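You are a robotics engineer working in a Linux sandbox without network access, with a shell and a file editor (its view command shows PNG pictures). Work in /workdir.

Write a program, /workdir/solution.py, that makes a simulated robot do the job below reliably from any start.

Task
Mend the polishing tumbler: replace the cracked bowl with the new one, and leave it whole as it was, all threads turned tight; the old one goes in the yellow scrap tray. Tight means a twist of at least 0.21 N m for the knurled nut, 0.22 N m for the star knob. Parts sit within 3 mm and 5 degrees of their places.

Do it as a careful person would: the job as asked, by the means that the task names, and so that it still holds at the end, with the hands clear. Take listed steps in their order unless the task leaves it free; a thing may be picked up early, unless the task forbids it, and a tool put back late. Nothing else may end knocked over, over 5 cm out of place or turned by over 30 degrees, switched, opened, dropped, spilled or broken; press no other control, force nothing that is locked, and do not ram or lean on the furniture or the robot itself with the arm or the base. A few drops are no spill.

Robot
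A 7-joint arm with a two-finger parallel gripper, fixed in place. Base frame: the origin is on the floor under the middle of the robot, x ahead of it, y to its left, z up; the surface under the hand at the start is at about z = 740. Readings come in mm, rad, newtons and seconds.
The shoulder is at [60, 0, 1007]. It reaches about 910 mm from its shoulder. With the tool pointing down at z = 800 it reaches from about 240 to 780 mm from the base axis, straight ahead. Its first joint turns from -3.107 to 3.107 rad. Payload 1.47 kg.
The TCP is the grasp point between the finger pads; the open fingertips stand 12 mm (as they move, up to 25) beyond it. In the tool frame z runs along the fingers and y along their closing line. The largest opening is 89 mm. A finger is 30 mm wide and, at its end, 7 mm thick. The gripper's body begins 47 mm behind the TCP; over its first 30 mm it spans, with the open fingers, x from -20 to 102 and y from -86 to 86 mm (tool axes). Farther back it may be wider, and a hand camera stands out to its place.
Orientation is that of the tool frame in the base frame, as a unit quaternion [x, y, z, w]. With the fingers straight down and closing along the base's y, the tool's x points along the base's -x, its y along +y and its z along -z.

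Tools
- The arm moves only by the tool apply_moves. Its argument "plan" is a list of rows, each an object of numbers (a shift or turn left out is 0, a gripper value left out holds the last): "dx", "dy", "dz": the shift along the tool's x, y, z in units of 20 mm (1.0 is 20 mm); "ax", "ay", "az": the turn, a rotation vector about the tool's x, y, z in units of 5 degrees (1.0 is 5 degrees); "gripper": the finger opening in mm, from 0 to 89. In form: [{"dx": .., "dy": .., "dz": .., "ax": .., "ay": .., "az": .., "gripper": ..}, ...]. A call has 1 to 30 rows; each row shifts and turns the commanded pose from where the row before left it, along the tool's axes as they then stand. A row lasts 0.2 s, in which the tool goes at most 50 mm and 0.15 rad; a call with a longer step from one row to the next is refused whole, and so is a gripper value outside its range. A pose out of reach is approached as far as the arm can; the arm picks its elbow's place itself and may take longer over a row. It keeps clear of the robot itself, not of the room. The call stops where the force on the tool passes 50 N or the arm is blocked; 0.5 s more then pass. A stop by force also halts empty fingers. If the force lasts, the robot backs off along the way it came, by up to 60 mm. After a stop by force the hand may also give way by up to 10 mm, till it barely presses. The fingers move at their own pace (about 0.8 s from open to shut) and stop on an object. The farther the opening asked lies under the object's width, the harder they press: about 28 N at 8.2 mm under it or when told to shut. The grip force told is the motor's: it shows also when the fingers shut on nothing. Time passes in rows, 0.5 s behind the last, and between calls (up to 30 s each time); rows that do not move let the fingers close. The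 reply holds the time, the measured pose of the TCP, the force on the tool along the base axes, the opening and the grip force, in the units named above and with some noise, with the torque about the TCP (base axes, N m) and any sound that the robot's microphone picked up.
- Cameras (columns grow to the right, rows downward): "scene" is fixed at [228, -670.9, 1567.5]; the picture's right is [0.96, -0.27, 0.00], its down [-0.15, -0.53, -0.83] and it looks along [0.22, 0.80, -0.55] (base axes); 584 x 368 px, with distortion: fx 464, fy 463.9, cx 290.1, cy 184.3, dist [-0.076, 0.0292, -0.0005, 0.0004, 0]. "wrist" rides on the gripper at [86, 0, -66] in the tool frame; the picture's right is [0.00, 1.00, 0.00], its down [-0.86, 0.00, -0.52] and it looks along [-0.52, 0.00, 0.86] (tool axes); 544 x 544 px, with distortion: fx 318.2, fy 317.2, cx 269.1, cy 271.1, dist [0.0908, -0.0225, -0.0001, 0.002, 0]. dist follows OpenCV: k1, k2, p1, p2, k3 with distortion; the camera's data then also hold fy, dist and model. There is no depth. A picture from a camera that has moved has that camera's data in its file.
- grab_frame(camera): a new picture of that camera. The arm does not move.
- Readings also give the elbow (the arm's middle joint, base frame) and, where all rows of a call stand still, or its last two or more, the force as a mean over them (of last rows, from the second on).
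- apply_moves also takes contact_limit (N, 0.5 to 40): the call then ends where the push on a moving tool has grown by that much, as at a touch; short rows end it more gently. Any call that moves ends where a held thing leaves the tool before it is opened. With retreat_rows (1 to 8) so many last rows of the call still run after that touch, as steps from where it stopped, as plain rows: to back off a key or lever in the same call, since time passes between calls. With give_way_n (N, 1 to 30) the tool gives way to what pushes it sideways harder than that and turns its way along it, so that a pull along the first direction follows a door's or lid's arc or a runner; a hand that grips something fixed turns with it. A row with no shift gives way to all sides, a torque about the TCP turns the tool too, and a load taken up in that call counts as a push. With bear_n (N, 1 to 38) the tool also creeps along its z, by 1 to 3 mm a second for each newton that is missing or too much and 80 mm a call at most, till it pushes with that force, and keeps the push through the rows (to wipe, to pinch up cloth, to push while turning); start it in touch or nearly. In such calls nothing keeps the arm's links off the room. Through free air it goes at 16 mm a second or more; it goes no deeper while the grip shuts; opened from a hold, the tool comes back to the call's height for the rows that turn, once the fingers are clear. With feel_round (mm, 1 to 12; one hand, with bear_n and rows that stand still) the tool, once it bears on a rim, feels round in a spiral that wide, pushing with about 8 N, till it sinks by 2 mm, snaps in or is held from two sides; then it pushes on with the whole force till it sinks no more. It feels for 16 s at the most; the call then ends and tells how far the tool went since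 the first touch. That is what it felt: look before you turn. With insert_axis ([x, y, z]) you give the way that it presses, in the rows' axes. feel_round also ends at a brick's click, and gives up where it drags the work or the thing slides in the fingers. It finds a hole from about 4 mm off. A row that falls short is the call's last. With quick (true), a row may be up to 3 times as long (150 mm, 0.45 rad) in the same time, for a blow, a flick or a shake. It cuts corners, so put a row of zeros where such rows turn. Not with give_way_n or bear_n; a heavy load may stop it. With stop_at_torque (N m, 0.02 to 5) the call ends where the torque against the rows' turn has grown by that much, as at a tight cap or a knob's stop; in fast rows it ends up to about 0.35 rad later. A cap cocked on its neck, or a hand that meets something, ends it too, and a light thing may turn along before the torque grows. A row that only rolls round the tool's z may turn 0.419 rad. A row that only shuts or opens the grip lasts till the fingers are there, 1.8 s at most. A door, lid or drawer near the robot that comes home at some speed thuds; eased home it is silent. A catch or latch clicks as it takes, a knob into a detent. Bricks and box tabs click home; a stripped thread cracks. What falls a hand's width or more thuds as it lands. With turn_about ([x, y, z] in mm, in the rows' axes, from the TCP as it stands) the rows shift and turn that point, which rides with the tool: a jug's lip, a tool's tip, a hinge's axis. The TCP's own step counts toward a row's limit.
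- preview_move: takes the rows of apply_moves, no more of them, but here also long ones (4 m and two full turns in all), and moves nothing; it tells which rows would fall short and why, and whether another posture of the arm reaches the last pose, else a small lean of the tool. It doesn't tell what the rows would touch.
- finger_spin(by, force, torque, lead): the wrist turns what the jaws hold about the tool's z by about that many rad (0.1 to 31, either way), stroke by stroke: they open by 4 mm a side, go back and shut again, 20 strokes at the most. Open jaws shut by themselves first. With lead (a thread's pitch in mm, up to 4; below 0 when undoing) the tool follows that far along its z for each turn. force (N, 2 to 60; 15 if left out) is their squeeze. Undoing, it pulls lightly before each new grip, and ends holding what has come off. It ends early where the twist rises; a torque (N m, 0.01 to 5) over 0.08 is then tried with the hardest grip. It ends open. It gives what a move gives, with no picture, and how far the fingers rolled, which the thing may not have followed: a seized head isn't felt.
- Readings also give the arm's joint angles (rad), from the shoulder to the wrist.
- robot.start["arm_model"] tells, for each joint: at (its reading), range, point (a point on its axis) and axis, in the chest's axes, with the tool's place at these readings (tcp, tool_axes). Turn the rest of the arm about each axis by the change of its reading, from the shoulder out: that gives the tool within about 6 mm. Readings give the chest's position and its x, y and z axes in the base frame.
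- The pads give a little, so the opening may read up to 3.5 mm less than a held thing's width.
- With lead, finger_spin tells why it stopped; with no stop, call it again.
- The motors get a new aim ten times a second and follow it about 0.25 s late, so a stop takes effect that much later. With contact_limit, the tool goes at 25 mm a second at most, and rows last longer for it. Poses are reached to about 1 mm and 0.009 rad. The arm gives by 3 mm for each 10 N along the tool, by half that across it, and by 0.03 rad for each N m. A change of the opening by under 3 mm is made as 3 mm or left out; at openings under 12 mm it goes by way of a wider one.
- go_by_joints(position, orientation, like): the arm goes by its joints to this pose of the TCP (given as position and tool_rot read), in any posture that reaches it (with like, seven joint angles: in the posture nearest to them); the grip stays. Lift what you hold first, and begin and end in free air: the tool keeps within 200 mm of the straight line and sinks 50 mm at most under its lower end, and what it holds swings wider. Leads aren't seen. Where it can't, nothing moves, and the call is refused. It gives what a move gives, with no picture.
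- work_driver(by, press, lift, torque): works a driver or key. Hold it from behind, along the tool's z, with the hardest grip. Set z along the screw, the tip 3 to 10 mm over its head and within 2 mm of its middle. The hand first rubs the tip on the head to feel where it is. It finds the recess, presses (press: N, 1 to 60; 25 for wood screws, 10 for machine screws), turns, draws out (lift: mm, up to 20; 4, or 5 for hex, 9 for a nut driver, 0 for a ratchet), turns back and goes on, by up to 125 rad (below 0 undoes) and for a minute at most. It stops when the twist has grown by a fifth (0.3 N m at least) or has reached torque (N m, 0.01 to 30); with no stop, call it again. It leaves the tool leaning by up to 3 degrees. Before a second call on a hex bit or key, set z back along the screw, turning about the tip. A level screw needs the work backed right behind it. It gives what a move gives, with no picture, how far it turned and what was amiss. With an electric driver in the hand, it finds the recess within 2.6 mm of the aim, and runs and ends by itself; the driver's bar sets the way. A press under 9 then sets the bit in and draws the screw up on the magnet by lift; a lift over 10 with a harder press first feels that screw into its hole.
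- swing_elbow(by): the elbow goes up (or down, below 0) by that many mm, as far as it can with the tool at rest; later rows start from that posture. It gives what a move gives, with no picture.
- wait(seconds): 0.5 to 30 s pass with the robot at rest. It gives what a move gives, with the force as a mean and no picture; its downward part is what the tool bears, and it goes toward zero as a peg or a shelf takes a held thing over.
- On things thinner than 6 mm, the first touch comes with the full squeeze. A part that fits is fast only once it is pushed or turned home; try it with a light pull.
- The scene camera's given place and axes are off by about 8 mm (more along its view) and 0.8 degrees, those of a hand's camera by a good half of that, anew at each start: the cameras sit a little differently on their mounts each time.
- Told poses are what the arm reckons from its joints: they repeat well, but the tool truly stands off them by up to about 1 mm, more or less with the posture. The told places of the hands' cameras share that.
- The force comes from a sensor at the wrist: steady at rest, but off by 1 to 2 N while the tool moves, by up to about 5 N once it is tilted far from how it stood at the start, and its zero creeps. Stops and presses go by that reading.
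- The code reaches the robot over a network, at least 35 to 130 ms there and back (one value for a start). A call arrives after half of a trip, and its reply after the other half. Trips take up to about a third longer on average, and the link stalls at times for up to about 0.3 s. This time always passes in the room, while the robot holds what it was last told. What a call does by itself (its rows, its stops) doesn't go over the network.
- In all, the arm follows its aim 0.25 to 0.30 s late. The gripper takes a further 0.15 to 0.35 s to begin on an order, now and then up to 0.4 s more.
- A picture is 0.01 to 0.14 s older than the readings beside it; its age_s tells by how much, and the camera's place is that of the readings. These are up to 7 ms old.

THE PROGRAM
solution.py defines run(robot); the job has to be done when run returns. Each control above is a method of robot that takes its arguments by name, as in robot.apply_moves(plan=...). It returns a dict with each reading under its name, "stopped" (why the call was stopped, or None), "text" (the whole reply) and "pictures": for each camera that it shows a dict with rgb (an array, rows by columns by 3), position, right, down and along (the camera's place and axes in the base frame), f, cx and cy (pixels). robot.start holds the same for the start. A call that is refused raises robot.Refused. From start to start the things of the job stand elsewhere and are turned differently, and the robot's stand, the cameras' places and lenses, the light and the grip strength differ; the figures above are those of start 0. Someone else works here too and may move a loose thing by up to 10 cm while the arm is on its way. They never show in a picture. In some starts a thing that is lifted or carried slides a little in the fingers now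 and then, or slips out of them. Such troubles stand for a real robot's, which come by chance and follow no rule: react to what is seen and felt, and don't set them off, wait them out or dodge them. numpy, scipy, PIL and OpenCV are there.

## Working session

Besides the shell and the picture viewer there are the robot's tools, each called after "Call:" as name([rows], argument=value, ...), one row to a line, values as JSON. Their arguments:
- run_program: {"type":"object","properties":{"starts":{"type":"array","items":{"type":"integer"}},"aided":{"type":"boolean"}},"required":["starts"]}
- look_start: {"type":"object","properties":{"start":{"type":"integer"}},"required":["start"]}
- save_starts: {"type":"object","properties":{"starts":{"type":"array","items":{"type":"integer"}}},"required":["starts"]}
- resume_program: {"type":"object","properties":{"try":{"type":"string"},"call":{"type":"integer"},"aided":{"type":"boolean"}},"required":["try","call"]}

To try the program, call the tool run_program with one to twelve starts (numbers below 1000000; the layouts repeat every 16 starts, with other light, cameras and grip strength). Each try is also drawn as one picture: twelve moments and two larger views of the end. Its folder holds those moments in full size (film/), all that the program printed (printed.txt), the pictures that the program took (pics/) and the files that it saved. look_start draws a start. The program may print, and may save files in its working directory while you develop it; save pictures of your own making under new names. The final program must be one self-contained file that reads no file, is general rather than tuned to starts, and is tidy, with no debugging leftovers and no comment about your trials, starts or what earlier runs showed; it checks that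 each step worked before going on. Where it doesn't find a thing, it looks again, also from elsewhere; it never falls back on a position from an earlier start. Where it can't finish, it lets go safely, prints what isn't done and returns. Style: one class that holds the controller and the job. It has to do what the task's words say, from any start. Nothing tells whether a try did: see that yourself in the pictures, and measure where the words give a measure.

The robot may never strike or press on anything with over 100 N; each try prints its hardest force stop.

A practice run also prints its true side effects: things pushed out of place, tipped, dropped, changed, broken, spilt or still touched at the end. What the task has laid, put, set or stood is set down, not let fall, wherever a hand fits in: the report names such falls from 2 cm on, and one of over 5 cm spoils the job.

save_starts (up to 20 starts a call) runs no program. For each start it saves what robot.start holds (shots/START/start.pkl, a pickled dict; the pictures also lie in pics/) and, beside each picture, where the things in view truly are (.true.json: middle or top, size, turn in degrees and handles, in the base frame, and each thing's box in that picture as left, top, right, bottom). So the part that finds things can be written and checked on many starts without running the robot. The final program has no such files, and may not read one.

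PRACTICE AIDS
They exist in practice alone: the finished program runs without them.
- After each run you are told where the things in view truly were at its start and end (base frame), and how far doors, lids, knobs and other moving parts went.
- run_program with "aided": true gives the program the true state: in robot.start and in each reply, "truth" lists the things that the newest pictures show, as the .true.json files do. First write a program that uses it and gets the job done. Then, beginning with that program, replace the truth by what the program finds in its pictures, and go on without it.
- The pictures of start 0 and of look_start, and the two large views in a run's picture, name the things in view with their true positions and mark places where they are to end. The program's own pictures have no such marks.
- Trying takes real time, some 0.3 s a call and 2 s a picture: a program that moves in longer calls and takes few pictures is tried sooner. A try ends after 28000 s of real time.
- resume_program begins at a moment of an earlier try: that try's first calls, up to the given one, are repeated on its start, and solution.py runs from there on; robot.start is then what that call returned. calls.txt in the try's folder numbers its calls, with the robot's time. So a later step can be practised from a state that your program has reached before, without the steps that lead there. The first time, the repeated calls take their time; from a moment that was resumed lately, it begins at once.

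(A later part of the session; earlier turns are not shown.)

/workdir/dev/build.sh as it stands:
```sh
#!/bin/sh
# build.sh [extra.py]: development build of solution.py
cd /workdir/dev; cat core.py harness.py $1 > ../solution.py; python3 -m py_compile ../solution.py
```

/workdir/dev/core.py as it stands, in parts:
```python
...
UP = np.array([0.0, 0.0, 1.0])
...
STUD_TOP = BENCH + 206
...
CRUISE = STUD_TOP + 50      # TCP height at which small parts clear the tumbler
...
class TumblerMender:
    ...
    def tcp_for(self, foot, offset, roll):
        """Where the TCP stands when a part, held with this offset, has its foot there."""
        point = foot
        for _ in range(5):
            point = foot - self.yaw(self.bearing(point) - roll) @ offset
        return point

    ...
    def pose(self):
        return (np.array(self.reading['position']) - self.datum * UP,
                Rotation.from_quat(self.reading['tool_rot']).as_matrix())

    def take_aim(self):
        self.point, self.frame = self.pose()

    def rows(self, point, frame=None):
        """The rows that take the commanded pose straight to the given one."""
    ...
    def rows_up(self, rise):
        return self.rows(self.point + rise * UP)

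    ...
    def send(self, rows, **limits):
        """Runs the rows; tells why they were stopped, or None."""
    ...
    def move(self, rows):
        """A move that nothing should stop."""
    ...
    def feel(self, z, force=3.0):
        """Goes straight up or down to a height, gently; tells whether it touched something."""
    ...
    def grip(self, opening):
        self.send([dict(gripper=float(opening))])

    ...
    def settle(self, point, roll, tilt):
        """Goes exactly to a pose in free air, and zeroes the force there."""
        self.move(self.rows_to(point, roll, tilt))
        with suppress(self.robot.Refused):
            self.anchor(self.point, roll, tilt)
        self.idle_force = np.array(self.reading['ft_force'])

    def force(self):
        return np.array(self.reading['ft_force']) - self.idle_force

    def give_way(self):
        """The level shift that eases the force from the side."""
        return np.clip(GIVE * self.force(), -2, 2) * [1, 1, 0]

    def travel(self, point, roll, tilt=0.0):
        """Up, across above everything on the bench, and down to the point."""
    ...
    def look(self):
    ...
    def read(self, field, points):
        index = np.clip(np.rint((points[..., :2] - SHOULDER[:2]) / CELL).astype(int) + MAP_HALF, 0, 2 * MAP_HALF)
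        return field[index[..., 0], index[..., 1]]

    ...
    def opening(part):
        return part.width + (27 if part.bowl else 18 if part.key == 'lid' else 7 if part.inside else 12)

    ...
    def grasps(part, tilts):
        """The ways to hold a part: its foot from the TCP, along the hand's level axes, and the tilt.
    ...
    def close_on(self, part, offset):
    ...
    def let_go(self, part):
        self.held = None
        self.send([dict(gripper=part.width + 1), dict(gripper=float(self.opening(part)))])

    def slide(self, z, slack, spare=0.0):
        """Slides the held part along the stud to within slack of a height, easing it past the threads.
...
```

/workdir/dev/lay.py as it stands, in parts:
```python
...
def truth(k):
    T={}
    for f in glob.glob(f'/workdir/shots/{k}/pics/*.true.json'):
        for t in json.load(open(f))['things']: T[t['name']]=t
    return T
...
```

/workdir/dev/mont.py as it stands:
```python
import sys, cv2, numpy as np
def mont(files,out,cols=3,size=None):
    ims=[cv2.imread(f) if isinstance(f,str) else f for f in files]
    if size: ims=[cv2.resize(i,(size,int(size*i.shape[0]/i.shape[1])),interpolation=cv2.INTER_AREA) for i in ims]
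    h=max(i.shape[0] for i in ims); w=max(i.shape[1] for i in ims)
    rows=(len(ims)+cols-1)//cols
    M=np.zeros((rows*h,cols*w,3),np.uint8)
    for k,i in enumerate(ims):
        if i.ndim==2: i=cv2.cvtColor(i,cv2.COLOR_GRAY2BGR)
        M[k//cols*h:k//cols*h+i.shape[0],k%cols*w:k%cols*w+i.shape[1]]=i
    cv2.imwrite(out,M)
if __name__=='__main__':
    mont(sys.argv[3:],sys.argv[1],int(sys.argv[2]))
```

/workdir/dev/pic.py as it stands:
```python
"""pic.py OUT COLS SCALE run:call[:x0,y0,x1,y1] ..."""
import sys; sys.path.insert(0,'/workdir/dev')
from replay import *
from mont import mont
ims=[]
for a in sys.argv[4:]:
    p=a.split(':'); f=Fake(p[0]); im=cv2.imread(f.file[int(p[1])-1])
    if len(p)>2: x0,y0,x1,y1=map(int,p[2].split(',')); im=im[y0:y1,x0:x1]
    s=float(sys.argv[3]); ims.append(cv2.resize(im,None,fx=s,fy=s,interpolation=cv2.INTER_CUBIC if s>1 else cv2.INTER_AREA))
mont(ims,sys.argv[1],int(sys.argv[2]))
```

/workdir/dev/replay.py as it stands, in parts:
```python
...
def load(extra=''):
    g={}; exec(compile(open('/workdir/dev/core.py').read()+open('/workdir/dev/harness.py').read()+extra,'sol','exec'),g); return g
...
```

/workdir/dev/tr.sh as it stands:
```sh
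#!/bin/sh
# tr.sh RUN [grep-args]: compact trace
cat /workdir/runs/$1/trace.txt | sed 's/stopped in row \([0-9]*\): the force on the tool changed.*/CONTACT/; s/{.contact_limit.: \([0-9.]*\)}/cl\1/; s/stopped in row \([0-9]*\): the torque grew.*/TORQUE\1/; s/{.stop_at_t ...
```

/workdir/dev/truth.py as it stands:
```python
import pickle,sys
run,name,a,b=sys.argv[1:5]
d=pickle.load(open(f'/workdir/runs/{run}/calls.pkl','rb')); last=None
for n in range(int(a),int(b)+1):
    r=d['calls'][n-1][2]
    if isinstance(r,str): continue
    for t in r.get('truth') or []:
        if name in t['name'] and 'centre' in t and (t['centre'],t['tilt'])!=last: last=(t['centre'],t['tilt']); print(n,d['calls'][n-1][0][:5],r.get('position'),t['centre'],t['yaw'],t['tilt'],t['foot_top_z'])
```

```bash
cd /workdir/dev; cat > x_a.py <<'EOF'

def job(m):
    r=m.robot; m.axis=np.array([467.45,520.05]); m.datum=0.56; m.take_aim(); m.point=m.point.copy()
    def state():
        b,c,t=(r.truth.get(k) for k in('new bowl','rubber cushion','tumbler base'))
        return b['centre'][:2],b['yaw'],t['centre'][:2],t['yaw'],c and c['centre']
    def wiggle():
        out=[]
        for roll in (0.0,1.57):
            m.travel(np.append(m.axis,CRUISE),roll); m.grip(12); m.look()
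            m.move(m.rows_up(STUD_TOP+10-m.point[2])); base=m.point.copy()
            for s in (1,-1):
                m.send(m.rows(base+s*4.5*m.frame[:,1])+[{}]*2); f=m.reading['ft_force']
                m.send(m.rows(base)); out.append((round(float(np.hypot(*f[:2])),1),state()[1]))
            m.move(m.rows_up(CRUISE-m.point[2]))
        print('wiggle',out,state())
    m.look(); print(state()); wiggle()
    new=m.parts['new']
    for dx,dy in ((0,0),(2,0),(0,2),(-2,0),(0,-2),(0,0)):
        offset=np.array([0,-73.,-76]); roll=-np.pi/2
        m.grip(m.opening(new)); point=m.tcp_for(np.append(m.axis,new.seat),offset,roll)
        m.travel([*point[:2],CRUISE],roll); m.feel(point[2]+1,4.0); m.close_on(new,offset)
        m.move(m.rows_up(2)+m.rows(m.point+[dx,dy,0])+m.rows_up(-2)+[{}]*2); f=m.reading['ft_force']
        m.let_go(new); m.move(m.rows_up(CRUISE-m.point[2])); print('set',dx,dy,f,state())
        wiggle()
EOF
./build.sh x_a.py
```

```text
(no output)
```

Call:
resume_program(try="028_start37", call=373, aided=true)

```text
start 37: the program ran to its end; ended at 989 s after 169 calls; force stops 0; side effects: none; picture: runs/032_start37/film.png
truly, at the start (base frame, mm): tumbler base middle [467.0, 520.0, 843.0], turned -106.0 degrees; new bowl middle [451.0, 723.0, 775.0], turned -78.0 degrees; tumbler lid middle [467.0, 520.0, 907.0], turned -106.0 degrees; red fibre washer middle [467.0, 520.0, 928.0], turned -106.0 degrees; star knob middle [467.0, 520.0, 941.0], turned -106.0 degrees; cracked bowl middle [467.0, 520.0, 860.0], turned -106.0 degrees; yellow scrap tray top [552.0, 305.0, 744.0], turned 88.0 degrees; ribbed washer rest middle [388.0, 310.0, 746.0], turned -90.0 degrees; yellow scrap tray middle [552.0, 305.0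, 752.0], turned -92.0 degrees
truly, at the end (base frame, mm): tumbler base middle [467.0, 520.0, 843.0], turned -106.0 degrees; new bowl middle [468.0, 519.0, 860.0], turned 1.0 degrees; rubber cushion middle [388.0, 263.0, 757.0], turned -84.0 degrees; thick steel washer middle [339.0, 355.0, 742.0], turned 79.0 degrees; tumbler lid middle [756.0, 289.0, 758.0], turned -135.0 degrees; red fibre washer middle [388.0, 311.0, 756.0], turned -114.0 degrees; knurled nut middle [360.0, 410.0, 748.0], turned 149.0 degrees; star knob middle [607.0, 450.0, 750.0], turned 123.0 degrees; cracked bowl middle [554.0, 306.0, 779.0], turned -46.0 degrees; ribbed washer rest middle [389.0, 311.0, 746.0], turned -90.0 degrees; yellow scrap tray middle [552.0, 305.0, 752.0], turned -92.0 degrees; tumbler leaflet middle [827.0, 603.0, 873.0], turned -106.0 degrees
([468.0, 521.0], 4.0, [467.0, 520.0], -106.0, [388.0, 263.0, 757.0])
wiggle [(2.4, 4.0), (0.8, 4.0), (2.4, 4.0), (4.1, 4.0)] ([468.0, 521.0], 4.0, [467.0, 520.0], -106.0, [388.0, 263.0, 757.0])
set 0 0 [-0.2, 2.3, 0.3] ([467.0, 519.0], 4.0, [467.0, 520.0], -106.0, [388.0, 263.0, 757.0])
wiggle [(2.4, 4.0), (1.5, 4.0), (2.7, 4.0), (3.7, 4.0)] ([467.0, 519.0], 4.0, [467.0, 520.0], -106.0, [388.0, 263.0, 757.0])
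set 2 0 [-3.3, 0.6, 0.0] ([468.0, 520.0], 4.0, [467.0, 520.0], -106.0, [388.0, 263.0, 757.0])
wiggle [(1.9, 4.0), (2.1, 4.0), (2.7, 4.0), (2.4, 4.0)] ([468.0, 520.0], 4.0, [467.0, 520.0], -106.0, [388.0, 263.0, 757.0])
set 0 2 [-0.8, -0.9, -0.3] ([468.0, 520.0], 4.0, [467.0, 520.0], -106.0, [388.0, 263.0, 757.0])
wiggle [(2.2, 4.0), (1.8, 4.0), (2.4, 4.0), (4.6, 4.0)] ([468.0, 520.0], 4.0, [467.0, 520.0], -106.0, [388.0, 263.0, 757.0])
set -2 0 [3.1, 3.4, 0.2] ([467.0, 519.0], 2.0, [467.0, 520.0], -106.0, [388.0, 263.0, 757.0])
wiggle [(2.1, 2.0), (1.6, 2.0), (2.2, 2.0), (3.1, 2.0)] ([467.0, 519.0], 2.0, [467.0, 520.0], -106.0, [388.0, 263.0, 757.0])
set 0 -2 [0.9, 4.7, -0.3] ([467.0, 519.0], 2.0, [467.0, 520.0], -106.0, [388.0, 263.0, 757.0])
wiggle [(2.6, 2.0), (1.9, 2.0), (2.5, 2.0), (3.4, 2.0)] ([467.0, 519.0], 2.0, [467.0, 520.0], -106.0, [388.0, 263.0, 757.0])
set 0 0 [-0.3, 2.1, 0.2] ([468.0, 519.0], 1.0, [467.0, 520.0], -106.0, [388.0, 263.0, 757.0])
wiggle [(2.0, 1.0), (1.6, 1.0), (1.5, 1.0), (3.3, 1.0)] ([468.0, 519.0], 1.0, [467.0, 520.0], -106.0, [388.0, 263.0, 757.0])
t 988.7 calls 169
```

```bash
cd /workdir/dev; python3 - <<'EOF'
s=open('x_a.py').read()
i=s.index("    new=m.parts['new']")
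s=s[:i]+'''    c=m.parts['cushion']
    for dx,dy in ((0,0),(2,0),(0,2),(-2,0),(0,-2),(0,0),(1.4,1.4),(-1.4,1.4),(1.4,-1.4),(-1.4,-1.4)):
        offset=np.array([0,0,-28.5]); roll=0.0
        m.grip(m.opening(c)); m.travel([*m.axis,CRUISE],roll); m.feel(900,4.0); m.close_on(c,offset); g=m.reading['finger_gap']
        m.send(m.rows_up(2)+m.rows(m.point+[dx,dy,0])+m.rows_up(-1.5)+[{}]*2); f=m.reading['ft_force']
        m.let_go(c); m.move(m.rows_up(CRUISE-m.point[2])); print('set',dx,dy,g,f,state())
        wiggle()
        if np.abs(np.array(state()[4][:2])-m.axis).max()>4: return
'''
s=s.replace("print('wiggle',out,state())","print(' w',[o[1] for o in out],state()[4])")
open('x_a.py','w').write(s)
EOF
./build.sh x_a.py
```

```text
(no output)
```

Call:
resume_program(try="028_start37", call=388, aided=true)

```text
start 37: the program ran to its end; ended at 796 s after 24 calls; force stops 0; side effects: none; picture: runs/033_start37/film.png
truly, at the start (base frame, mm): tumbler base middle [467.0, 520.0, 843.0], turned -106.0 degrees; new bowl middle [451.0, 723.0, 775.0], turned -78.0 degrees; tumbler lid middle [467.0, 520.0, 907.0], turned -106.0 degrees; red fibre washer middle [467.0, 520.0, 928.0], turned -106.0 degrees; star knob middle [467.0, 520.0, 941.0], turned -106.0 degrees; cracked bowl middle [467.0, 520.0, 860.0], turned -106.0 degrees; yellow scrap tray top [552.0, 305.0, 744.0], turned 88.0 degrees; ribbed washer rest middle [388.0, 310.0, 746.0], turned -90.0 degrees; yellow scrap tray middle [552.0, 305.0, 752.0], turned -92.0 degrees
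truly, at the end (base frame, mm): tumbler base middle [467.0, 521.0, 843.0], turned -106.0 degrees; new bowl middle [467.0, 521.0, 860.0], turned 15.0 degrees; rubber cushion middle [467.0, 520.0, 875.0], turned -131.0 degrees; thick steel washer middle [339.0, 355.0, 742.0], turned 79.0 degrees; tumbler lid middle [756.0, 289.0, 758.0], turned -135.0 degrees; knurled nut middle [360.0, 410.0, 748.0], turned 149.0 degrees; star knob middle [607.0, 450.0, 750.0], turned 123.0 degrees; cracked bowl middle [554.0, 306.0, 779.0], turned -46.0 degrees; ribbed washer rest middle [389.0, 311.0, 746.0], turned -90.0 degrees; yellow scrap tray middle [552.0, 305.0, 752.0], turned -92.0 degrees; tumbler leaflet middle [827.0, 603.0, 873.0], turned -106.0 degrees; bore cleaner bottle middle [622.0, 924.0, 790.0], turned -90.0 degrees
([468.0, 521.0], 4.0, [467.0, 520.0], -106.0, [467.0, 520.0, 875.0])
 w [15.0, 15.0, 15.0, 15.0] [467.0, 520.0, 875.0]
k (most recent call last):
  File "solution.py", line 1376, in run
    try: job(m)
         ~~~^^^
  File "solution.py", line 1403, in job
    m.grip(m.opening(c)); m.travel([*m.axis,CRUISE],roll); m.feel(900,4.0); m.close_on(c,offset); g=m.reading['finger_gap']
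                                                                            ~~~~~~~~~~^^^^^^^^^^
  File "solution.py", line 860, in close_on
    raise LookupError(f'the {part.name} was missed')
LookupError: the rubber cushion was missed

t 795.6 calls 24
```

```bash
cd /workdir/dev; ./tr.sh 033_start37 150 | head -32; python3 truth.py 033_start37 cushion 1 24
```

```text
  #1 pic
  #2 apply1  t767.7 p[467.6,519.1,998.0] F[0.1,-0.3,0.0] Tz0.0 g47.3 j7 0.079  
  #3 apply1  t769.1 p[467.6,519.2,998.0] F[0.2,-0.2,-0.1] Tz0.0 g11.9 j7 0.079  
  #4 pic
  #5 apply1  t770.2 p[468.0,519.4,957.1] F[0.2,-0.2,-0.9] Tz0.0 g11.9 j7 0.089  
  #6 apply3  t771.5 p[469.5,518.3,958.2] F[-1.6,2.0,0.0] Tz0.0 g12.8 j7 0.082  
  #7 apply1  t772.3 p[468.6,519.3,957.9] F[0.4,-0.5,-0.5] Tz0.0 g11.9 j7 0.087  
  #8 apply3  t773.5 p[464.9,522.4,957.7] F[0.5,-0.4,0.1] Tz0.0 g11.9 j7 0.094  
  #9 apply1  t774.4 p[467.8,519.5,957.9] F[0.0,-0.1,0.1] Tz0.0 g11.9 j7 0.087  
  #10 apply1  t775.2 p[467.0,519.3,996.7] F[0.2,-0.4,-0.7] Tz0.01 g11.9 j7 0.079  
  #11 apply5  t776.9 p[468.1,519.6,997.7] F[0.4,-0.4,0.1] Tz0.0 g11.9 j7 1.58  
  #12 apply1  t777.7 p[468.2,519.6,997.7] F[0.2,-0.5,-0.1] Tz0.0 g11.9 j7 1.578  
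  #13 pic
  #14 apply1  t779.5 p[467.7,520.2,958.7] F[0.1,-0.5,-0.1] Tz0.0 g11.9 j7 1.58  
  #15 apply3  t780.7 p[466.0,517.1,959.0] F[1.7,1.8,0.3] Tz-0.01 g12.8 j7 1.58  
  #16 apply1  t781.5 p[467.7,520.3,959.4] F[0.4,-0.4,-0.2] Tz0.0 g11.9 j7 1.58  
  #17 apply3  t782.8 p[470.4,522.7,958.7] F[-1.0,-2.5,0.2] Tz0.01 g12.8 j7 1.58  
  #18 apply1  t783.6 p[467.8,519.3,957.1] F[0.2,-0.4,-0.4] Tz0.0 g11.9 j7 1.58  
  #19 apply1  t784.6 p[468.3,520.0,998.8] F[0.3,-0.4,0.0] Tz0.0 g11.9 j7 1.578  
  #20 apply1  t786.8 p[467.9,519.8,996.7] F[0.3,-0.2,0.2] Tz0.01 g47.3 j7 1.58  
  #21 apply5  t788.5 p[468.1,519.6,997.7] F[0.4,-0.4,-0.3] Tz0.01 g47.3 j7 0.075  
  #22 apply3 cl4.0 t793.0 p[468.9,519.7,902.2] F[0.4,-0.2,0.3] Tz0.0 g47.3 j7 0.098  
 feel (900,4.00) -> False err [1.45,-0.35,1.64]
  #23 apply1  t794.4 p[468.5,520.1,903.9] F[0.1,0.0,3.0] Tz0.0 g30.4 j7 0.096  
  #24 apply1  t795.6 p[468.5,519.6,901.7] F[0.4,-0.3,0.0] Tz0.01 g47.3 j7 0.096  
Traceback (most recent call last):
  File "solution.py",line 1376,in run
    try: job(m)
         ~~~^^^
  File "solution.py",line 1403,in job
    m.grip(m.opening(c)); m.travel([*m.axis,CRUISE],roll); m.feel(900,4.0); m.close_on(c,offset); g=m.reading['finger_gap']
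                                                                            ~~~~~~~~~~^^^^^^^^^^
1 grab_ None [467.0, 520.0, 875.0] -113.0 0 [871.0, 879.0]
```

```bash
cd /workdir/dev; cat > x_cush.py <<'EOF'

def job(m):
    r=m.robot; m.axis=np.array([467.45,520.05]); m.datum=0.56; m.take_aim(); c=m.parts['cushion']; rng=np.random.default_rng(SEED)
    def state():
        b,k,t=(r.truth.get(k) for k in('new bowl','rubber cushion','tumbler base'))
        return np.array([*b['centre'][:2],b['yaw'],*t['centre'][:2],*k['centre'][:2],k['yaw']])
    def wiggle():
        m.grip(12); m.move(m.rows_up(STUD_TOP+10-m.point[2])); base=m.point.copy()
        m.send(m.rows(base+5.5*m.frame[:,1])+[{}]+m.rows(base-5.5*m.frame[:,1])+[{}]+m.rows(base))
        m.move(m.rows_up(CRUISE-m.point[2])+[dict(gripper=48.)]); m.look()
    for k in range(TRIALS):
        m.grip(48); foot=np.array([*r.truth['rubber cushion']['centre'][:2],753.]); offset=np.array([0,0,-26.5])
        m.travel(foot+70*UP,0.0); m.settle(foot+60*UP,0.0,0.0); m.feel(779.5,4.0); c.on_stud=False; m.close_on(c,offset)
        d=rng.uniform(-SPREAD,SPREAD,2); m.travel([*(m.axis+d),CRUISE],0.0); m.look(); m.settle([*(m.axis+d),STUD_TOP+34.5],0.0,0.0)
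        m.slide(900,1.5,7); f=m.force(); g=m.reading['finger_gap']; z=m.pose()[0][2]; s0=state()
        release(m,c); st=m.reading['stopped']; m.move(m.rows_up(CRUISE-m.point[2])); m.look(); s1=state()
        wiggle(); s2=state()
        print(k,d.round(1),'F',f.round(1),g,round(z,1),'STOP' if st else '','rel',(s1-s0)[[2,7]],'wig',(s2-s1)[[2,7]],'bowl',s1[:2]-m.axis.round(),'cush',s2[5:7]-m.axis.round())
        if np.abs(s2[5:7]-m.axis).max()>4: return
        m.axis=m.axis+(s2[3:5]-s0[3:5])*0.7
        c.on_stud=True; offset,tilt=m.grasps(c,[0.27])[0]; point=m.tcp_for(np.append(m.axis,c.seat),offset,0.0)
        m.settle([*point[:2],CRUISE-8],0.0,tilt); m.feel(point[2],4.0); m.close_on(c,offset); m.move(m.rows(m.point+m.give_way()))
        m.slide(STUD_TOP+36,4); point=m.tcp_for(np.array([388.,263,753]),offset,0.0)
        m.travel(point+25*UP,0.0,tilt); m.look(); m.feel(point[2]-8); m.let_go(c); m.move(m.rows_up(60)); m.look()
def release(m,c): m.let_go(c)
SEED,TRIALS,SPREAD=1,16,1.3
EOF
./build.sh x_cush.py
```

```text
(no output)
```

Call:
resume_program(try="028_start37", call=376, aided=true)

```text
start 37: the program ran to its end; ended at 1325 s after 378 calls; force stops 0; side effects: none; picture: runs/034_start37/film.png
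truly, at the start (base frame, mm): tumbler base middle [467.0, 520.0, 843.0], turned -106.0 degrees; new bowl middle [451.0, 723.0, 775.0], turned -78.0 degrees; tumbler lid middle [467.0, 520.0, 907.0], turned -106.0 degrees; red fibre washer middle [467.0, 520.0, 928.0], turned -106.0 degrees; star knob middle [467.0, 520.0, 941.0], turned -106.0 degrees; cracked bowl middle [467.0, 520.0, 860.0], turned -106.0 degrees; yellow scrap tray top [552.0, 305.0, 744.0], turned 88.0 degrees; ribbed washer rest middle [388.0, 310.0, 746.0], turned -90.0 degrees; yellow scrap tray middle [552.0, 305.0, 752.0], turned -92.0 degrees
truly, at the end (base frame, mm): tumbler base middle [467.0, 520.0, 843.0], turned -106.0 degrees; new bowl middle [468.0, 520.0, 860.0], turned 4.0 degrees; rubber cushion middle [374.0, 263.0, 751.0], turned -100.0 degrees; thick steel washer middle [339.0, 355.0, 742.0], turned 79.0 degrees; tumbler lid middle [756.0, 289.0, 758.0], turned -135.0 degrees; red fibre washer middle [395.0, 316.0, 756.0], turned -114.0 degrees; knurled nut middle [360.0, 410.0, 748.0], turned 149.0 degrees; star knob middle [607.0, 450.0, 750.0], turned 123.0 degrees; cracked bowl middle [554.0, 306.0, 779.0], turned -46.0 degrees; ribbed washer rest middle [395.0, 316.0, 746.0], turned -90.0 degrees; yellow scrap tray middle [552.0, 305.0, 752.0], turned -92.0 degrees
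0 [0.  1.2] F [-0.2  0.   0.4] 36.0 900.3  rel [0. 0.] wig [0. 0.] bowl [1. 1.] cush [0. 0.]
1 [-0.9  1.2] F [-0.1 -0.4 -0.3] 36.0 899.6  rel [ 0. -1.] wig [0. 0.] bowl [1. 1.] cush [0. 0.]
2 [-0.5 -0.2] F [0.6 0.7 0.1] 36.0 900.2  rel [0. 0.] wig [0. 0.] bowl [1. 1.] cush [0. 0.]
3 [ 0.9 -0.2] F [0.7 0.3 0.1] 36.0 924.5  rel [ 0. -8.] wig [0. 0.] bowl [1. 1.] cush [0. 1.]
4 [ 0.1 -1.2] F [-1.4 -0.1  0.9] 34.8 928.9  rel [ 0. -8.] wig [0. 0.] bowl [1. 0.] cush [0. 0.]
5 [0.7 0.1] F [ 0.  -0.3  0. ] 34.8 929.1  rel [0. 2.] wig [0. 0.] bowl [1. 0.] cush [0. 0.]
6 [-0.4  0.7] F [-0.2  0.5  0. ] 34.8 900.3  rel [0. 0.] wig [0. 0.] bowl [1. 0.] cush [0. 0.]
7 [-0.5 -0.1] F [-0.2  0.   0. ] 34.8 899.6  rel [0. 0.] wig [0. 0.] bowl [1. 0.] cush [0. 0.]
8 [-1.  -0.3] F [-0.1  0.   0.3] 34.8 899.9  rel [0. 0.] wig [0. 0.] bowl [1. 0.] cush [0. 0.]
9 [-0.8 -0.6] F [0.4 0.2 0.1] 34.8 900.3  rel [0. 0.] wig [0. 0.] bowl [1. 0.] cush [0. 0.]
t call last):
  File "solution.py", line 1376, in run
    try: job(m)
         ~~~^^^
  File "solution.py", line 1395, in job
    m.travel(foot+70*UP,0.0); m.settle(foot+60*UP,0.0,0.0); m.feel(779.5,4.0); c.on_stud=False; m.close_on(c,offset)
                                                                                                ~~~~~~~~~~^^^^^^^^^^
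  File "solution.py", line 860, in close_on
    raise LookupError(f'the {part.name} was missed')
LookupError: the rubber cushion was missed

t 1324.8 calls 378
```

```bash
cd /workdir/dev; python3 truth.py 020_start43 cushion 200 210; python3 truth.py 020_start43 "new bowl" 190 210;  python3 - <<'EOF'
import pickle,glob
for run in sorted(glob.glob('/workdir/runs/0[23]*_*/calls.pkl')):
    d=pickle.load(open(run,'rb'))['calls']; out=[]
    for n,c in enumerate(d):
        if c[0]=='apply_moves' and not isinstance(c[2],str) and n and len(c[1]['plan'])<=2 and abs(c[1]['plan'][-1].get('gripper',0)-47.7)<.1 and not isinstance(d[n-1][2],str):
            p=d[n-1][2]
            if p.get('position') and 890<p['position'][2]<935 and p['finger_gap']<37:
                t=[t for t in p.get('truth') or [] if 'cushion' in t['name']]
                if t: out.append(f"{p['position'][2]}/{t[0]['foot_top_z'][0]:.0f}-{t[0]['foot_top_z'][1]:.0f}")
    if out: print(run.split('/')[-2],*out,end='; ')
EOF
```

```text
200 apply [338.2, 359.4, 794.7] [339.0, 359.0, 772.0] 18.0 0 [768.0, 776.0]
201 apply [360.5, 514.2, 1012.6] [361.0, 515.0, 990.0] 145.0 0 [986.0, 994.0]
202 grab_ None [360.0, 515.0, 990.0] 145.0 0 [986.0, 994.0]
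203 apply [359.9, 512.9, 981.1] [360.0, 513.0, 958.0] 145.0 0 [954.0, 962.0]
205 apply [360.3, 512.8, 899.7] [361.0, 513.0, 877.0] 145.0 0 [873.0, 882.0]
206 apply [355.6, 512.6, 905.8] [354.0, 510.0, 876.0] 151.0 2 [871.0, 880.0]
190 apply [298.5, 477.5, 905.1] [361.0, 514.0, 860.0] -54.0 0 [825.0, 895.0]
020_start32 902.5/874-883; 020_start33 900.3/873-882; 020_start34 901.6/875-883; 020_start35 900.8/874-883; 020_start37 900.3/873-881; 020_start38 901.1/872-883; 020_start40 899.6/873-882; 020_start41 900.4/874-882; 020_start42 900.5/873-881; 020_start43 899.7/873-882; 023_start43 900.4/874-882 901.5/873-881 901.4/873-881 901.0/873-881 901.0/873-881 901.5/873-881 900.6/872-881 900.0/872-880 899.8/872-880 901.3/873-881 901.1/873-881 900.9/872-881 900.2/872-880 900.1/872-880 899.7/871-879; 025_start50 900.9/874-883; 025_start51 901.1/874-882; 025_start55 901.0/873-882; 025_start56 900.0/872-881; 025_start63 900.5/873-881; 027_start36 902.7/874-884; 027_start38 900.7/873-881; 027_start39 900.7/874-882 900.6/874-882; 028_start32 902.0/874-882; 028_start34 902.9/874-885; 028_start35 900.5/874-882 900.6/873-882; 028_start37 901.4/875-884 900.3/871-880; 033_start37 903.9/871-879; 034_start37 900.9/873-883 900.2/873-882 900.8/872-882 925.1/893-912 929.5/903-911 929.7/902-912 900.9/873-882 900.2/873-881 900.5/873-882 900.9/873-882; 
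```

```bash
cd /workdir/dev; grep -n "cushion=" core_v*.py core_pour.py base.py | cut -c1-150; ./tr.sh 013_start0 150 | awk '/== transfer \(cushion/{p=1} /== transfer \(old|== transfer \(steel/{p=0} p' | grep "#" | grep -v pic | cut -c1-110 | head -30; python3 pic.py /tmp/a.png 3 4 020_start43:202:210,290,330,400 028_start37:383:210,290,330,400 013_start0:172:210,290,330,400
```

```text
core_v1.py:54:    cushion=dict(name='rubber cushion', seat=131, height=8, hold=26.5, width=35.7, shut=30,
core_v2.py:58:    cushion=dict(name='rubber cushion', seat=131, height=8, hold=26.5, width=35.7, shut=30,
core_v3.py:61:    cushion=dict(name='rubber cushion', seat=131, height=8, hold=26.5, width=35.7, shut=30,
core_v4.py:62:    cushion=dict(name='rubber cushion', seat=131, height=8, hold=26.5, width=35.7, shut=30,
core_v5.py:64:    cushion=dict(name='rubber cushion', seat=131, height=8, hold=26.5, width=35.7, shut=30,
core_v6.py:66:    cushion=dict(name='rubber cushion', seat=131, height=8, hold=26.5, width=35.7, shut=30,
core_pour.py:63:    cushion=dict(name='rubber cushion', seat=131, height=8, hold=26.5, width=35.7, shut=30,
  #115 apply1  t277.9 p[387.7,156.0,824.3] F[-0.3,0.0,0.3] Tz0.01 g47.6 j7 -0.476  
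  #116 apply12  t281.1 p[506.8,335.1,996.4] F[-0.6,0.2,0.2] Tz0.01 g47.6 j7 0.068  
  #118 apply1  t282.1 p[506.6,335.2,984.7] F[-0.3,0.1,0.3] Tz0.01 g47.6 j7 0.072  
  #119 apply3 cl4.0 t286.0 p[506.6,334.9,900.2] F[0.1,0.1,0.3] Tz0.01 g47.6 j7 0.091  
  #120 apply1  t287.2 p[506.6,334.9,901.3] F[-0.1,0.4,0.2] Tz0.01 g35.7 j7 0.091  
  #121 apply3 cl8.0 t291.1 p[506.8,335.1,983.8] F[-0.1,0.0,0.0] Tz0.01 g35.7 j7 0.07  
  #122 apply16  t295.1 p[388.6,108.1,832.8] F[0.2,0.1,-0.1] Tz0.0 g35.7 j7 -1.223  
  #124 apply1  t296.0 p[389.3,106.1,823.0] F[-0.2,0.2,0.4] Tz0.0 g35.7 j7 -1.218  
  #125 apply1 cl4.0 t297.7 p[389.0,105.6,794.8] F[-0.1,0.4,0.1] Tz0.01 g35.7 j7 -1.208  
  #126 apply1 cl3.0 t299.1 p[389.2,106.3,782.8] F[-0.2,0.0,0.1] Tz0.01 g35.7 j7 -1.199 CONTACT
  #127 apply1  t300.3 p[389.2,106.3,782.8] F[-0.1,0.0,0.0] Tz0.01 g47.6 j7 -1.199  
  #128 apply2  t301.3 p[388.8,106.0,828.2] F[-0.1,0.1,0.4] Tz0.01 g47.6 j7 -1.22  
  #158 apply1  t359.0 p[449.9,292.3,996.4] F[-0.4,0.0,0.0] Tz0.01 g47.9 j7 1.588  
  #159 apply18  t363.2 p[388.5,107.7,824.6] F[-0.4,0.0,-0.2] Tz0.01 g47.9 j7 -1.288  
  #161 apply1  t364.1 p[389.0,107.0,814.0] F[-0.2,0.2,0.1] Tz0.01 g47.9 j7 -1.278  
  #162 apply1 cl4.0 t366.1 p[389.0,106.8,780.1] F[-0.4,0.0,0.4] Tz0.02 g47.9 j7 -1.211  
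  #163 apply1  t367.4 p[388.9,106.8,780.1] F[-0.4,-0.1,0.5] Tz0.01 g34.0 j7 -1.211  
  #164 apply1  t368.2 p[388.8,107.6,795.3] F[-0.1,-0.2,-0.2] Tz0.01 g34.0 j7 -1.244  
  #165 apply15  t371.9 p[507.4,334.9,997.6] F[-0.4,-0.1,-0.1] Tz0.01 g34.0 j7 0.161  
  #167 apply1  t372.9 p[506.7,335.8,981.5] F[-0.2,-0.2,0.4] Tz0.01 g34.0 j7 0.166  
  #168 apply1 cl5.0 t374.1 p[506.7,335.8,965.8] F[-0.2,-0.3,0.1] Tz0.01 g35.4 j7 0.171  
  #169 apply2 cl3.0 t377.4 p[506.9,336.1,907.5] F[-0.1,-0.4,0.3] Tz0.01 g35.7 j7 0.201 CONTACT
  #170 apply2 cl12.0 t380.9 p[507.2,336.1,981.4] F[-0.2,0.1,-0.1] Tz0.01 g35.7 j7 0.161  
  #171 apply3  t382.1 p[507.3,336.0,998.2] F[-0.3,0.0,-0.2] Tz0.01 g35.7 j7 0.154  
  #173 apply1  t383.1 p[506.5,334.7,981.2] F[0.0,0.2,0.6] Tz0.01 g35.7 j7 0.157  
  #174 apply1 cl5.0 t384.2 p[506.6,334.5,966.4] F[-0.5,-0.2,0.4] Tz0.01 g35.7 j7 0.162  
  #175 apply2 cl3.0 t387.5 p[506.6,334.8,900.6] F[-0.1,0.2,0.2] Tz0.01 g35.7 j7 0.195  
  #176 apply1  t388.6 p[506.6,334.8,900.6] F[-0.4,0.0,0.2] Tz0.0 g47.6 j7 0.195  
  #177 apply3  t389.8 p[506.2,334.9,996.6] F[0.0,0.1,-0.3] Tz0.01 g47.6 j7 0.145  
  #178 go_by0  t390.6 p[506.6,334.7,996.4] F[-0.3,0.1,0.0] Tz0.01 g47.6 j7 0.145  
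```

View /tmp/a.png

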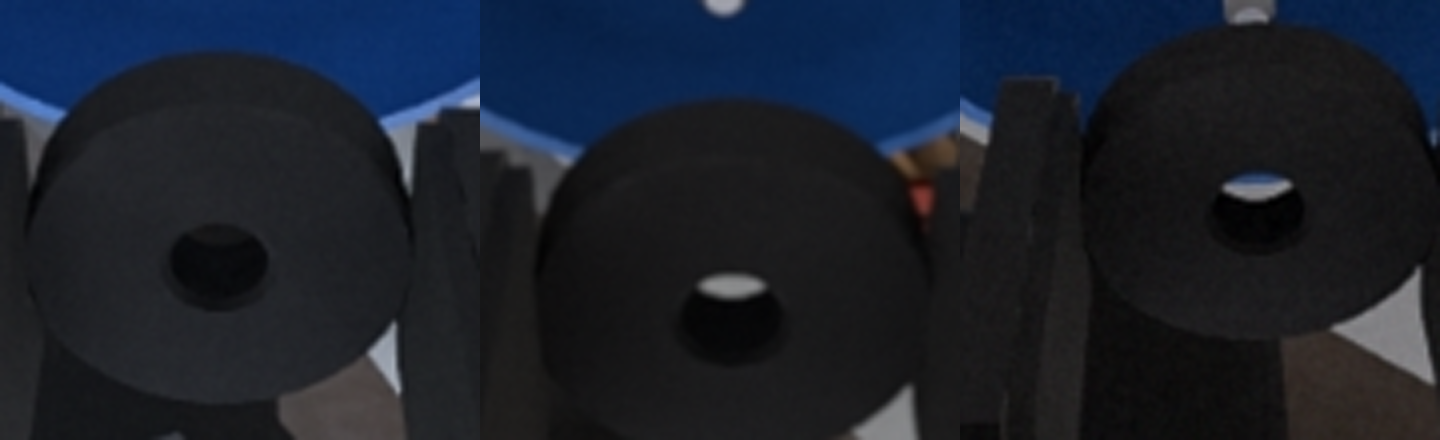

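```bash
cd /workdir/dev; cat > x_cush.py <<'EOF'

def job(m):
    r=m.robot; m.axis=np.array([467.45,520.05]); m.datum=0.56; m.take_aim(); c=m.parts['cushion']; rng=np.random.default_rng(SEED)
    def state():
        b,k,t=(r.truth.get(k) for k in('new bowl','rubber cushion','tumbler base'))
        return np.array([*b['centre'][:2],b['yaw'],*t['centre'][:2],*k['centre'][:2],k['yaw'],k['foot_top_z'][0]])
    def wiggle():
        m.move([dict(gripper=12.)]+m.rows_up(STUD_TOP+10-m.point[2])); base=m.point.copy()
        m.send(m.rows(base+5.5*m.frame[:,1])+[{}]+m.rows(base-5.5*m.frame[:,1])+[{}]+m.rows(base)+m.rows_up(CRUISE-m.point[2])+[dict(gripper=48.)]); m.look()
    log=[]; foot=np.array([388.5,263,753.])
    for k in range(TRIALS):
        hold=rng.choice(HOLDS); roll=rng.uniform(-1,1)
        m.grip(48); offset=np.array([0,0,-hold])
        m.travel(foot+70*UP,roll); m.settle(foot+60*UP,roll,0.0); m.feel(foot[2]+hold,4.0); c.on_stud=False; m.close_on(c,offset)
        d=rng.uniform(-SPREAD,SPREAD,2); m.travel([*(m.axis+d),CRUISE],0.0); m.look(); m.settle([*(m.axis+d),STUD_TOP+34.5],0.0,0.0)
        m.slide(900,1.5,7); f=m.force(); g=m.reading['finger_gap']; z=m.pose()[0][2]; s0=state()
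        release(m,c); st=m.reading['stopped']; m.move(m.rows_up(CRUISE-m.point[2]))
        wiggle(); s2=state()
        log.append(f'{s0[8]:.0f}')
        if st or abs(s2[2]-s0[2])>1: print(k,hold,d.round(1),'F',f.round(1),g,round(z,1),'foot',s0[8],st,'yaws',(s2-s0)[[2,7]],'cush',s2[5:7]-m.axis.round())
        if np.abs(s2[5:7]-m.axis).max()>4: break
        c.on_stud=True; offset,tilt=m.grasps(c,[0.27])[0]; point=m.tcp_for(np.append(m.axis,c.seat),offset,0.0)
        m.settle([*point[:2],CRUISE-8],0.0,tilt); m.feel(point[2],4.0); m.close_on(c,offset); m.move(m.rows(m.point+m.give_way()))
        m.slide(STUD_TOP+36,4); foot=np.array([372.,640,740]); point=m.tcp_for(foot,offset,0.0)
        m.travel(point+25*UP,0.0,tilt); m.feel(point[2]-8); m.let_go(c); m.move(m.rows_up(60)); m.look(); foot[:2]=state()[5:7]
    print(*log)
def release(m,c): m.let_go(c)
SEED,TRIALS,SPREAD,HOLDS=2,40,1.0,(26.5,28.5,29.5)
EOF
./build.sh x_cush.py
```

```text
(no output)
```

Call:
resume_program(try="028_start37", call=376, aided=true)

```text
start 37: the program ran to its end; ended at 875 s after 78 calls; force stops 0; side effects: none; picture: runs/035_start37/film.png
truly, at the start (base frame, mm): tumbler base middle [467.0, 520.0, 843.0], turned -106.0 degrees; new bowl middle [451.0, 723.0, 775.0], turned -78.0 degrees; tumbler lid middle [467.0, 520.0, 907.0], turned -106.0 degrees; red fibre washer middle [467.0, 520.0, 928.0], turned -106.0 degrees; star knob middle [467.0, 520.0, 941.0], turned -106.0 degrees; cracked bowl middle [467.0, 520.0, 860.0], turned -106.0 degrees; yellow scrap tray top [552.0, 305.0, 744.0], turned 88.0 degrees; ribbed washer rest middle [388.0, 310.0, 746.0], turned -90.0 degrees; yellow scrap tray middle [552.0, 305.0, 752.0], turned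 -92.0 degrees
truly, at the end (base frame, mm): tumbler base middle [467.0, 520.0, 843.0], turned -106.0 degrees; new bowl middle [467.0, 521.0, 860.0], turned 4.0 degrees; rubber cushion middle [476.0, 520.0, 877.0], turned -119.0 degrees; thick steel washer middle [339.0, 355.0, 742.0], turned 79.0 degrees; tumbler lid middle [756.0, 289.0, 758.0], turned -135.0 degrees; red fibre washer middle [388.0, 311.0, 756.0], turned -114.0 degrees; knurled nut middle [360.0, 410.0, 748.0], turned 149.0 degrees; star knob middle [607.0, 450.0, 750.0], turned 123.0 degrees; cracked bowl middle [554.0, 306.0, 779.0], turned -46.0 degrees; yellow scrap tray top [552.0, 305.0, 744.0], turned 88.0 degrees; ribbed washer rest middle [389.0, 311.0, 746.0], turned -90.0 degrees; yellow scrap tray middle [552.0, 305.0, 752.0], turned -92.0 degrees; tumbler leaflet middle [827.0, 603.0, 873.0], turned -106.0 degrees
871 873 871
t 875.2 calls 78
```

```bash
cd /workdir/dev; ./tr.sh 035_start37 130 | tail -22 | grep -v "feel\|slide"; python3 truth.py 035_start37 cushion 64 78
```

```text
  #60 apply2  t847.3 p[369.7,634.5,767.7] F[0.0,0.1,0.3] Tz0.01 g47.3 j7 0.215  
  #61 apply2  t848.4 p[369.0,634.1,827.2] F[0.3,0.3,0.1] Tz0.02 g47.3 j7 0.192  
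  #62 pic
  #63 apply1  t849.3 p[369.0,634.6,827.5] F[0.1,0.0,0.4] Tz0.02 g47.3 j7 0.192  
  #64 apply19  t853.9 p[372.4,640.0,810.1] F[-0.2,-0.1,-0.7] Tz0.0 g47.3 j7 -0.335  
  #65 apply1  t854.8 p[372.2,640.1,800.9] F[0.3,-0.6,-0.2] Tz0.01 g47.3 j7 -0.333  
  #66 go_by0  t855.7 p[372.0,640.1,800.7] F[0.2,-0.4,-0.4] Tz0.0 g47.3 j7 -0.332  
  #67 apply1 cl4.0 t857.6 p[372.4,639.8,769.6] F[0.3,-0.2,0.1] Tz0.0 g47.3 j7 -0.328  
  #68 apply1  t859.2 p[371.4,639.7,769.9] F[0.5,-0.5,0.2] Tz0.0 g33.6 j7 -0.326  
  #69 apply13  t862.4 p[468.0,520.7,996.9] F[0.1,-0.1,-0.1] Tz0.0 g33.6 j7 0.079  
  #70 pic
  #71 apply1  t863.5 p[467.8,520.2,980.5] F[0.0,-0.4,-0.3] Tz0.0 g33.6 j7 0.08  
  #72 go_by0  t864.4 p[468.1,520.3,981.1] F[0.5,0.0,0.0] Tz0.0 g33.6 j7 0.08  
  #73 apply2 cl5.0 t868.3 p[467.3,520.4,901.3] F[-0.2,-0.1,0.4] Tz0.0 g35.1 j7 0.098  
  #74 apply2  t869.5 p[467.3,520.4,901.3] F[0.2,-0.6,-0.1] Tz0.0 g47.6 j7 0.098  
  #75 apply3  t870.9 p[467.7,520.3,997.2] F[0.5,-0.5,0.3] Tz0.0 g47.6 j7 0.075  
  #76 apply2  t872.6 p[468.6,519.7,959.6] F[0.4,-0.4,0.6] Tz0.0 g11.6 j7 0.084  
  #77 apply7  t875.2 p[467.9,520.4,996.7] F[0.3,-0.2,-0.1] Tz0.0 g47.6 j7 0.073  
  #78 pic
64 apply [372.4, 640.0, 810.1] [372.0, 640.0, 744.0] -71.0 0 [740.0, 748.0]
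69 apply [468.0, 520.7, 996.9] [468.0, 521.0, 971.0] -109.0 0 [967.0, 975.0]
70 grab_ None [469.0, 520.0, 971.0] -109.0 0 [967.0, 975.0]
71 apply [467.8, 520.2, 980.5] [468.0, 520.0, 955.0] -109.0 0 [951.0, 959.0]
73 apply [467.3, 520.4, 901.3] [468.0, 520.0, 875.0] -110.0 2 [871.0, 880.0]
74 apply [467.3, 520.4, 901.3] [468.0, 520.0, 875.0] -110.0 0 [871.0, 879.0]
77 apply [467.9, 520.4, 996.7] [476.0, 520.0, 877.0] -120.0 2 [872.0, 882.0]
78 grab_ None [476.0, 520.0, 877.0] -119.0 0 [873.0, 881.0]
```

```bash
cd /workdir/dev; sed -i 's/^SEED,TRIALS,SPREAD,HOLDS=.*/SEED,TRIALS,SPREAD,HOLDS=3,30,1.0,(29.5,)/' x_cush.py; ./build.sh x_cush.py
```

```text
(no output)
```

Call:
resume_program(try="028_start37", call=376, aided=true)

```text
start 37: the program ran to its end; ended at 953 s after 117 calls; force stops 0; side effects: none; picture: runs/036_start37/film.png
truly, at the start (base frame, mm): tumbler base middle [467.0, 520.0, 843.0], turned -106.0 degrees; new bowl middle [451.0, 723.0, 775.0], turned -78.0 degrees; tumbler lid middle [467.0, 520.0, 907.0], turned -106.0 degrees; red fibre washer middle [467.0, 520.0, 928.0], turned -106.0 degrees; star knob middle [467.0, 520.0, 941.0], turned -106.0 degrees; cracked bowl middle [467.0, 520.0, 860.0], turned -106.0 degrees; yellow scrap tray top [552.0, 305.0, 744.0], turned 88.0 degrees; ribbed washer rest middle [388.0, 310.0, 746.0], turned -90.0 degrees; yellow scrap tray middle [552.0, 305.0, 752.0], turned -92.0 degrees
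truly, at the end (base frame, mm): tumbler base middle [467.0, 520.0, 843.0], turned -106.0 degrees; new bowl middle [468.0, 520.0, 860.0], turned 4.0 degrees; rubber cushion middle [375.0, 641.0, 744.0], turned -139.0 degrees; tumbler lid middle [756.0, 289.0, 758.0], turned -135.0 degrees; star knob middle [607.0, 450.0, 750.0], turned 123.0 degrees; cracked bowl middle [554.0, 306.0, 779.0], turned -46.0 degrees; bore cleaner bottle middle [622.0, 924.0, 790.0], turned -90.0 degrees; yellow scrap tray middle [552.0, 305.0, 752.0], turned -92.0 degrees; blue cloth middle [487.0, 1038.0, 759.0], its own corners [[423.0, 1087.0, 741.0], [401.0, 1027.0, 756.0], [556.0, 974.0, 741.0], [538.0, 1151.0, 741.0]], 24% lying open; small oil bottle middle [620.0, 1000.0, 785.0], turned -90.0 degrees; tumbler leaflet middle [827.0, 603.0, 873.0], turned -106.0 degrees
le "solution.py", line 1376, in run
    try: job(m)
         ~~~^^^
  File "solution.py", line 1396, in job
    m.travel(foot+70*UP,roll); m.settle(foot+60*UP,roll,0.0); m.feel(foot[2]+hold,4.0); c.on_stud=False; m.close_on(c,offset)
                                                                                                         ~~~~~~~~~~^^^^^^^^^^
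  File "solution.py", line 860, in close_on
    raise LookupError(f'the {part.name} was missed')
LookupError: the rubber cushion was missed

t 953.0 calls 117
```

```bash
cd /workdir/dev; python3 - <<'EOF'
s=open('x_cush.py').read()
s=s.replace("m.feel(foot[2]+hold,4.0); c.on_stud=False; m.close_on(c,offset)","""c.on_stud=False
        for low in (0,1,2,3):
            m.feel(foot[2]+hold-low,4.0)
            with suppress(LookupError): m.close_on(c,offset); break""")
s=s.replace("m.slide(900,1.5,7)","m.slide(LEVEL,1.5,7)")
s=s.replace("SEED,TRIALS,SPREAD,HOLDS=3,30,1.0,(29.5,)","SEED,TRIALS,SPREAD,HOLDS,LEVEL=4,30,1.0,(29.0,),900")
s=s.replace("if np.abs(s2[5:7]-m.axis).max()>4: break","if np.abs(s2[5:7]-m.axis).max()>4: print('JUMP'); break")
open('x_cush.py','w').write(s)
EOF
./build.sh x_cush.py
```

```text
(no output)
```

Call:
resume_program(try="028_start37", call=376, aided=true)

```text
start 37: the program ran to its end; ended at 1082 s after 207 calls; force stops 0; side effects: none; picture: runs/037_start37/film.png
truly, at the start (base frame, mm): tumbler base middle [467.0, 520.0, 843.0], turned -106.0 degrees; new bowl middle [451.0, 723.0, 775.0], turned -78.0 degrees; tumbler lid middle [467.0, 520.0, 907.0], turned -106.0 degrees; red fibre washer middle [467.0, 520.0, 928.0], turned -106.0 degrees; star knob middle [467.0, 520.0, 941.0], turned -106.0 degrees; cracked bowl middle [467.0, 520.0, 860.0], turned -106.0 degrees; yellow scrap tray top [552.0, 305.0, 744.0], turned 88.0 degrees; ribbed washer rest middle [388.0, 310.0, 746.0], turned -90.0 degrees; yellow scrap tray middle [552.0, 305.0, 752.0], turned -92.0 degrees
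truly, at the end (base frame, mm): tumbler base middle [468.0, 519.0, 843.0], turned -106.0 degrees; new bowl middle [468.0, 520.0, 860.0], turned -6.0 degrees; rubber cushion middle [437.0, 644.0, 744.0], turned 175.0 degrees; thick steel washer middle [339.0, 355.0, 742.0], turned 79.0 degrees; tumbler lid middle [756.0, 289.0, 758.0], turned -135.0 degrees; red fibre washer middle [388.0, 311.0, 756.0], turned -114.0 degrees; knurled nut middle [360.0, 410.0, 748.0], turned 149.0 degrees; star knob middle [607.0, 450.0, 750.0], turned 123.0 degrees; cracked bowl middle [554.0, 306.0, 779.0], turned -46.0 degrees; yellow scrap tray top [552.0, 305.0, 744.0], turned 88.0 degrees; ribbed washer rest middle [389.0, 311.0, 746.0], turned -90.0 degrees; yellow scrap tray middle [552.0, 305.0, 752.0], turned -92.0 degrees; tumbler leaflet middle [827.0, 603.0, 873.0], turned -106.0 degrees
0 29.0 [0. 1.] F [-0.4  0.3  0.3] 35.1 900.0 foot 871.0 None yaws [-10. 185.] cush [ 1. -1.]
JUMP
871 869 900 871 901 740
t 1081.6 calls 207
```

```bash
cd /workdir/dev; sed -i 's/^SEED,TRIALS,SPREAD,HOLDS,LEVEL=.*/SEED,TRIALS,SPREAD,HOLDS,LEVEL=5,45,0.8,(26.0,27.5),904/' x_cush.py; ./build.sh x_cush.py
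```

```text
(no output)
```

Call:
resume_program(try="028_start37", call=376, aided=true)

```text
start 37: the program ran to its end; ended at 1050 s after 173 calls; force stops 0; side effects: none; picture: runs/038_start37/film.png
truly, at the start (base frame, mm): tumbler base middle [467.0, 520.0, 843.0], turned -106.0 degrees; new bowl middle [451.0, 723.0, 775.0], turned -78.0 degrees; tumbler lid middle [467.0, 520.0, 907.0], turned -106.0 degrees; red fibre washer middle [467.0, 520.0, 928.0], turned -106.0 degrees; star knob middle [467.0, 520.0, 941.0], turned -106.0 degrees; cracked bowl middle [467.0, 520.0, 860.0], turned -106.0 degrees; yellow scrap tray top [552.0, 305.0, 744.0], turned 88.0 degrees; ribbed washer rest middle [388.0, 310.0, 746.0], turned -90.0 degrees; yellow scrap tray middle [552.0, 305.0, 752.0], turned -92.0 degrees
truly, at the end (base frame, mm): tumbler base middle [467.0, 520.0, 843.0], turned -106.0 degrees; new bowl middle [468.0, 521.0, 860.0], turned 4.0 degrees; rubber cushion middle [437.0, 644.0, 744.0], turned -104.0 degrees; thick steel washer middle [339.0, 355.0, 742.0], turned 79.0 degrees; tumbler lid middle [756.0, 289.0, 758.0], turned -135.0 degrees; red fibre washer middle [388.0, 311.0, 756.0], turned -114.0 degrees; knurled nut middle [360.0, 410.0, 748.0], turned 149.0 degrees; star knob middle [607.0, 450.0, 750.0], turned 123.0 degrees; cracked bowl middle [554.0, 306.0, 779.0], turned -46.0 degrees; yellow scrap tray top [552.0, 305.0, 744.0], turned 88.0 degrees; ribbed washer rest middle [389.0, 311.0, 746.0], turned -90.0 degrees; yellow scrap tray middle [552.0, 305.0, 752.0], turned -92.0 degrees; tumbler leaflet middle [827.0, 603.0, 873.0], turned -106.0 degrees
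JUMP
876 877 877 877 877 740
t 1049.4 calls 173
```

```bash
cd /workdir/dev; python3 - <<'EOF'
s=open('x_cush.py').read()
s=s.replace("d=rng.uniform(-SPREAD,SPREAD,2); m.travel([*(m.axis+d),CRUISE],0.0); m.look();","""d=rng.uniform(-SPREAD,SPREAD,2)
        with suppress(LookupError): m.travel([*(m.axis+d),CRUISE],0.0)
        m.look()
        if state()[8]<900:
            m.held=None; m.take_aim(); m.travel(np.array([400,640,CRUISE]),0.0); m.look(); foot=np.array([*state()[5:7],740.]); log.append('slip'); continue
       """)
open('x_cush.py','w').write(s)
EOF
sed -i 's/^SEED,TRIALS,SPREAD,HOLDS,LEVEL=.*/SEED,TRIALS,SPREAD,HOLDS,LEVEL=5,50,0.8,(26.0,27.5),904/' x_cush.py; ./build.sh x_cush.py
```

```text
(no output)
```

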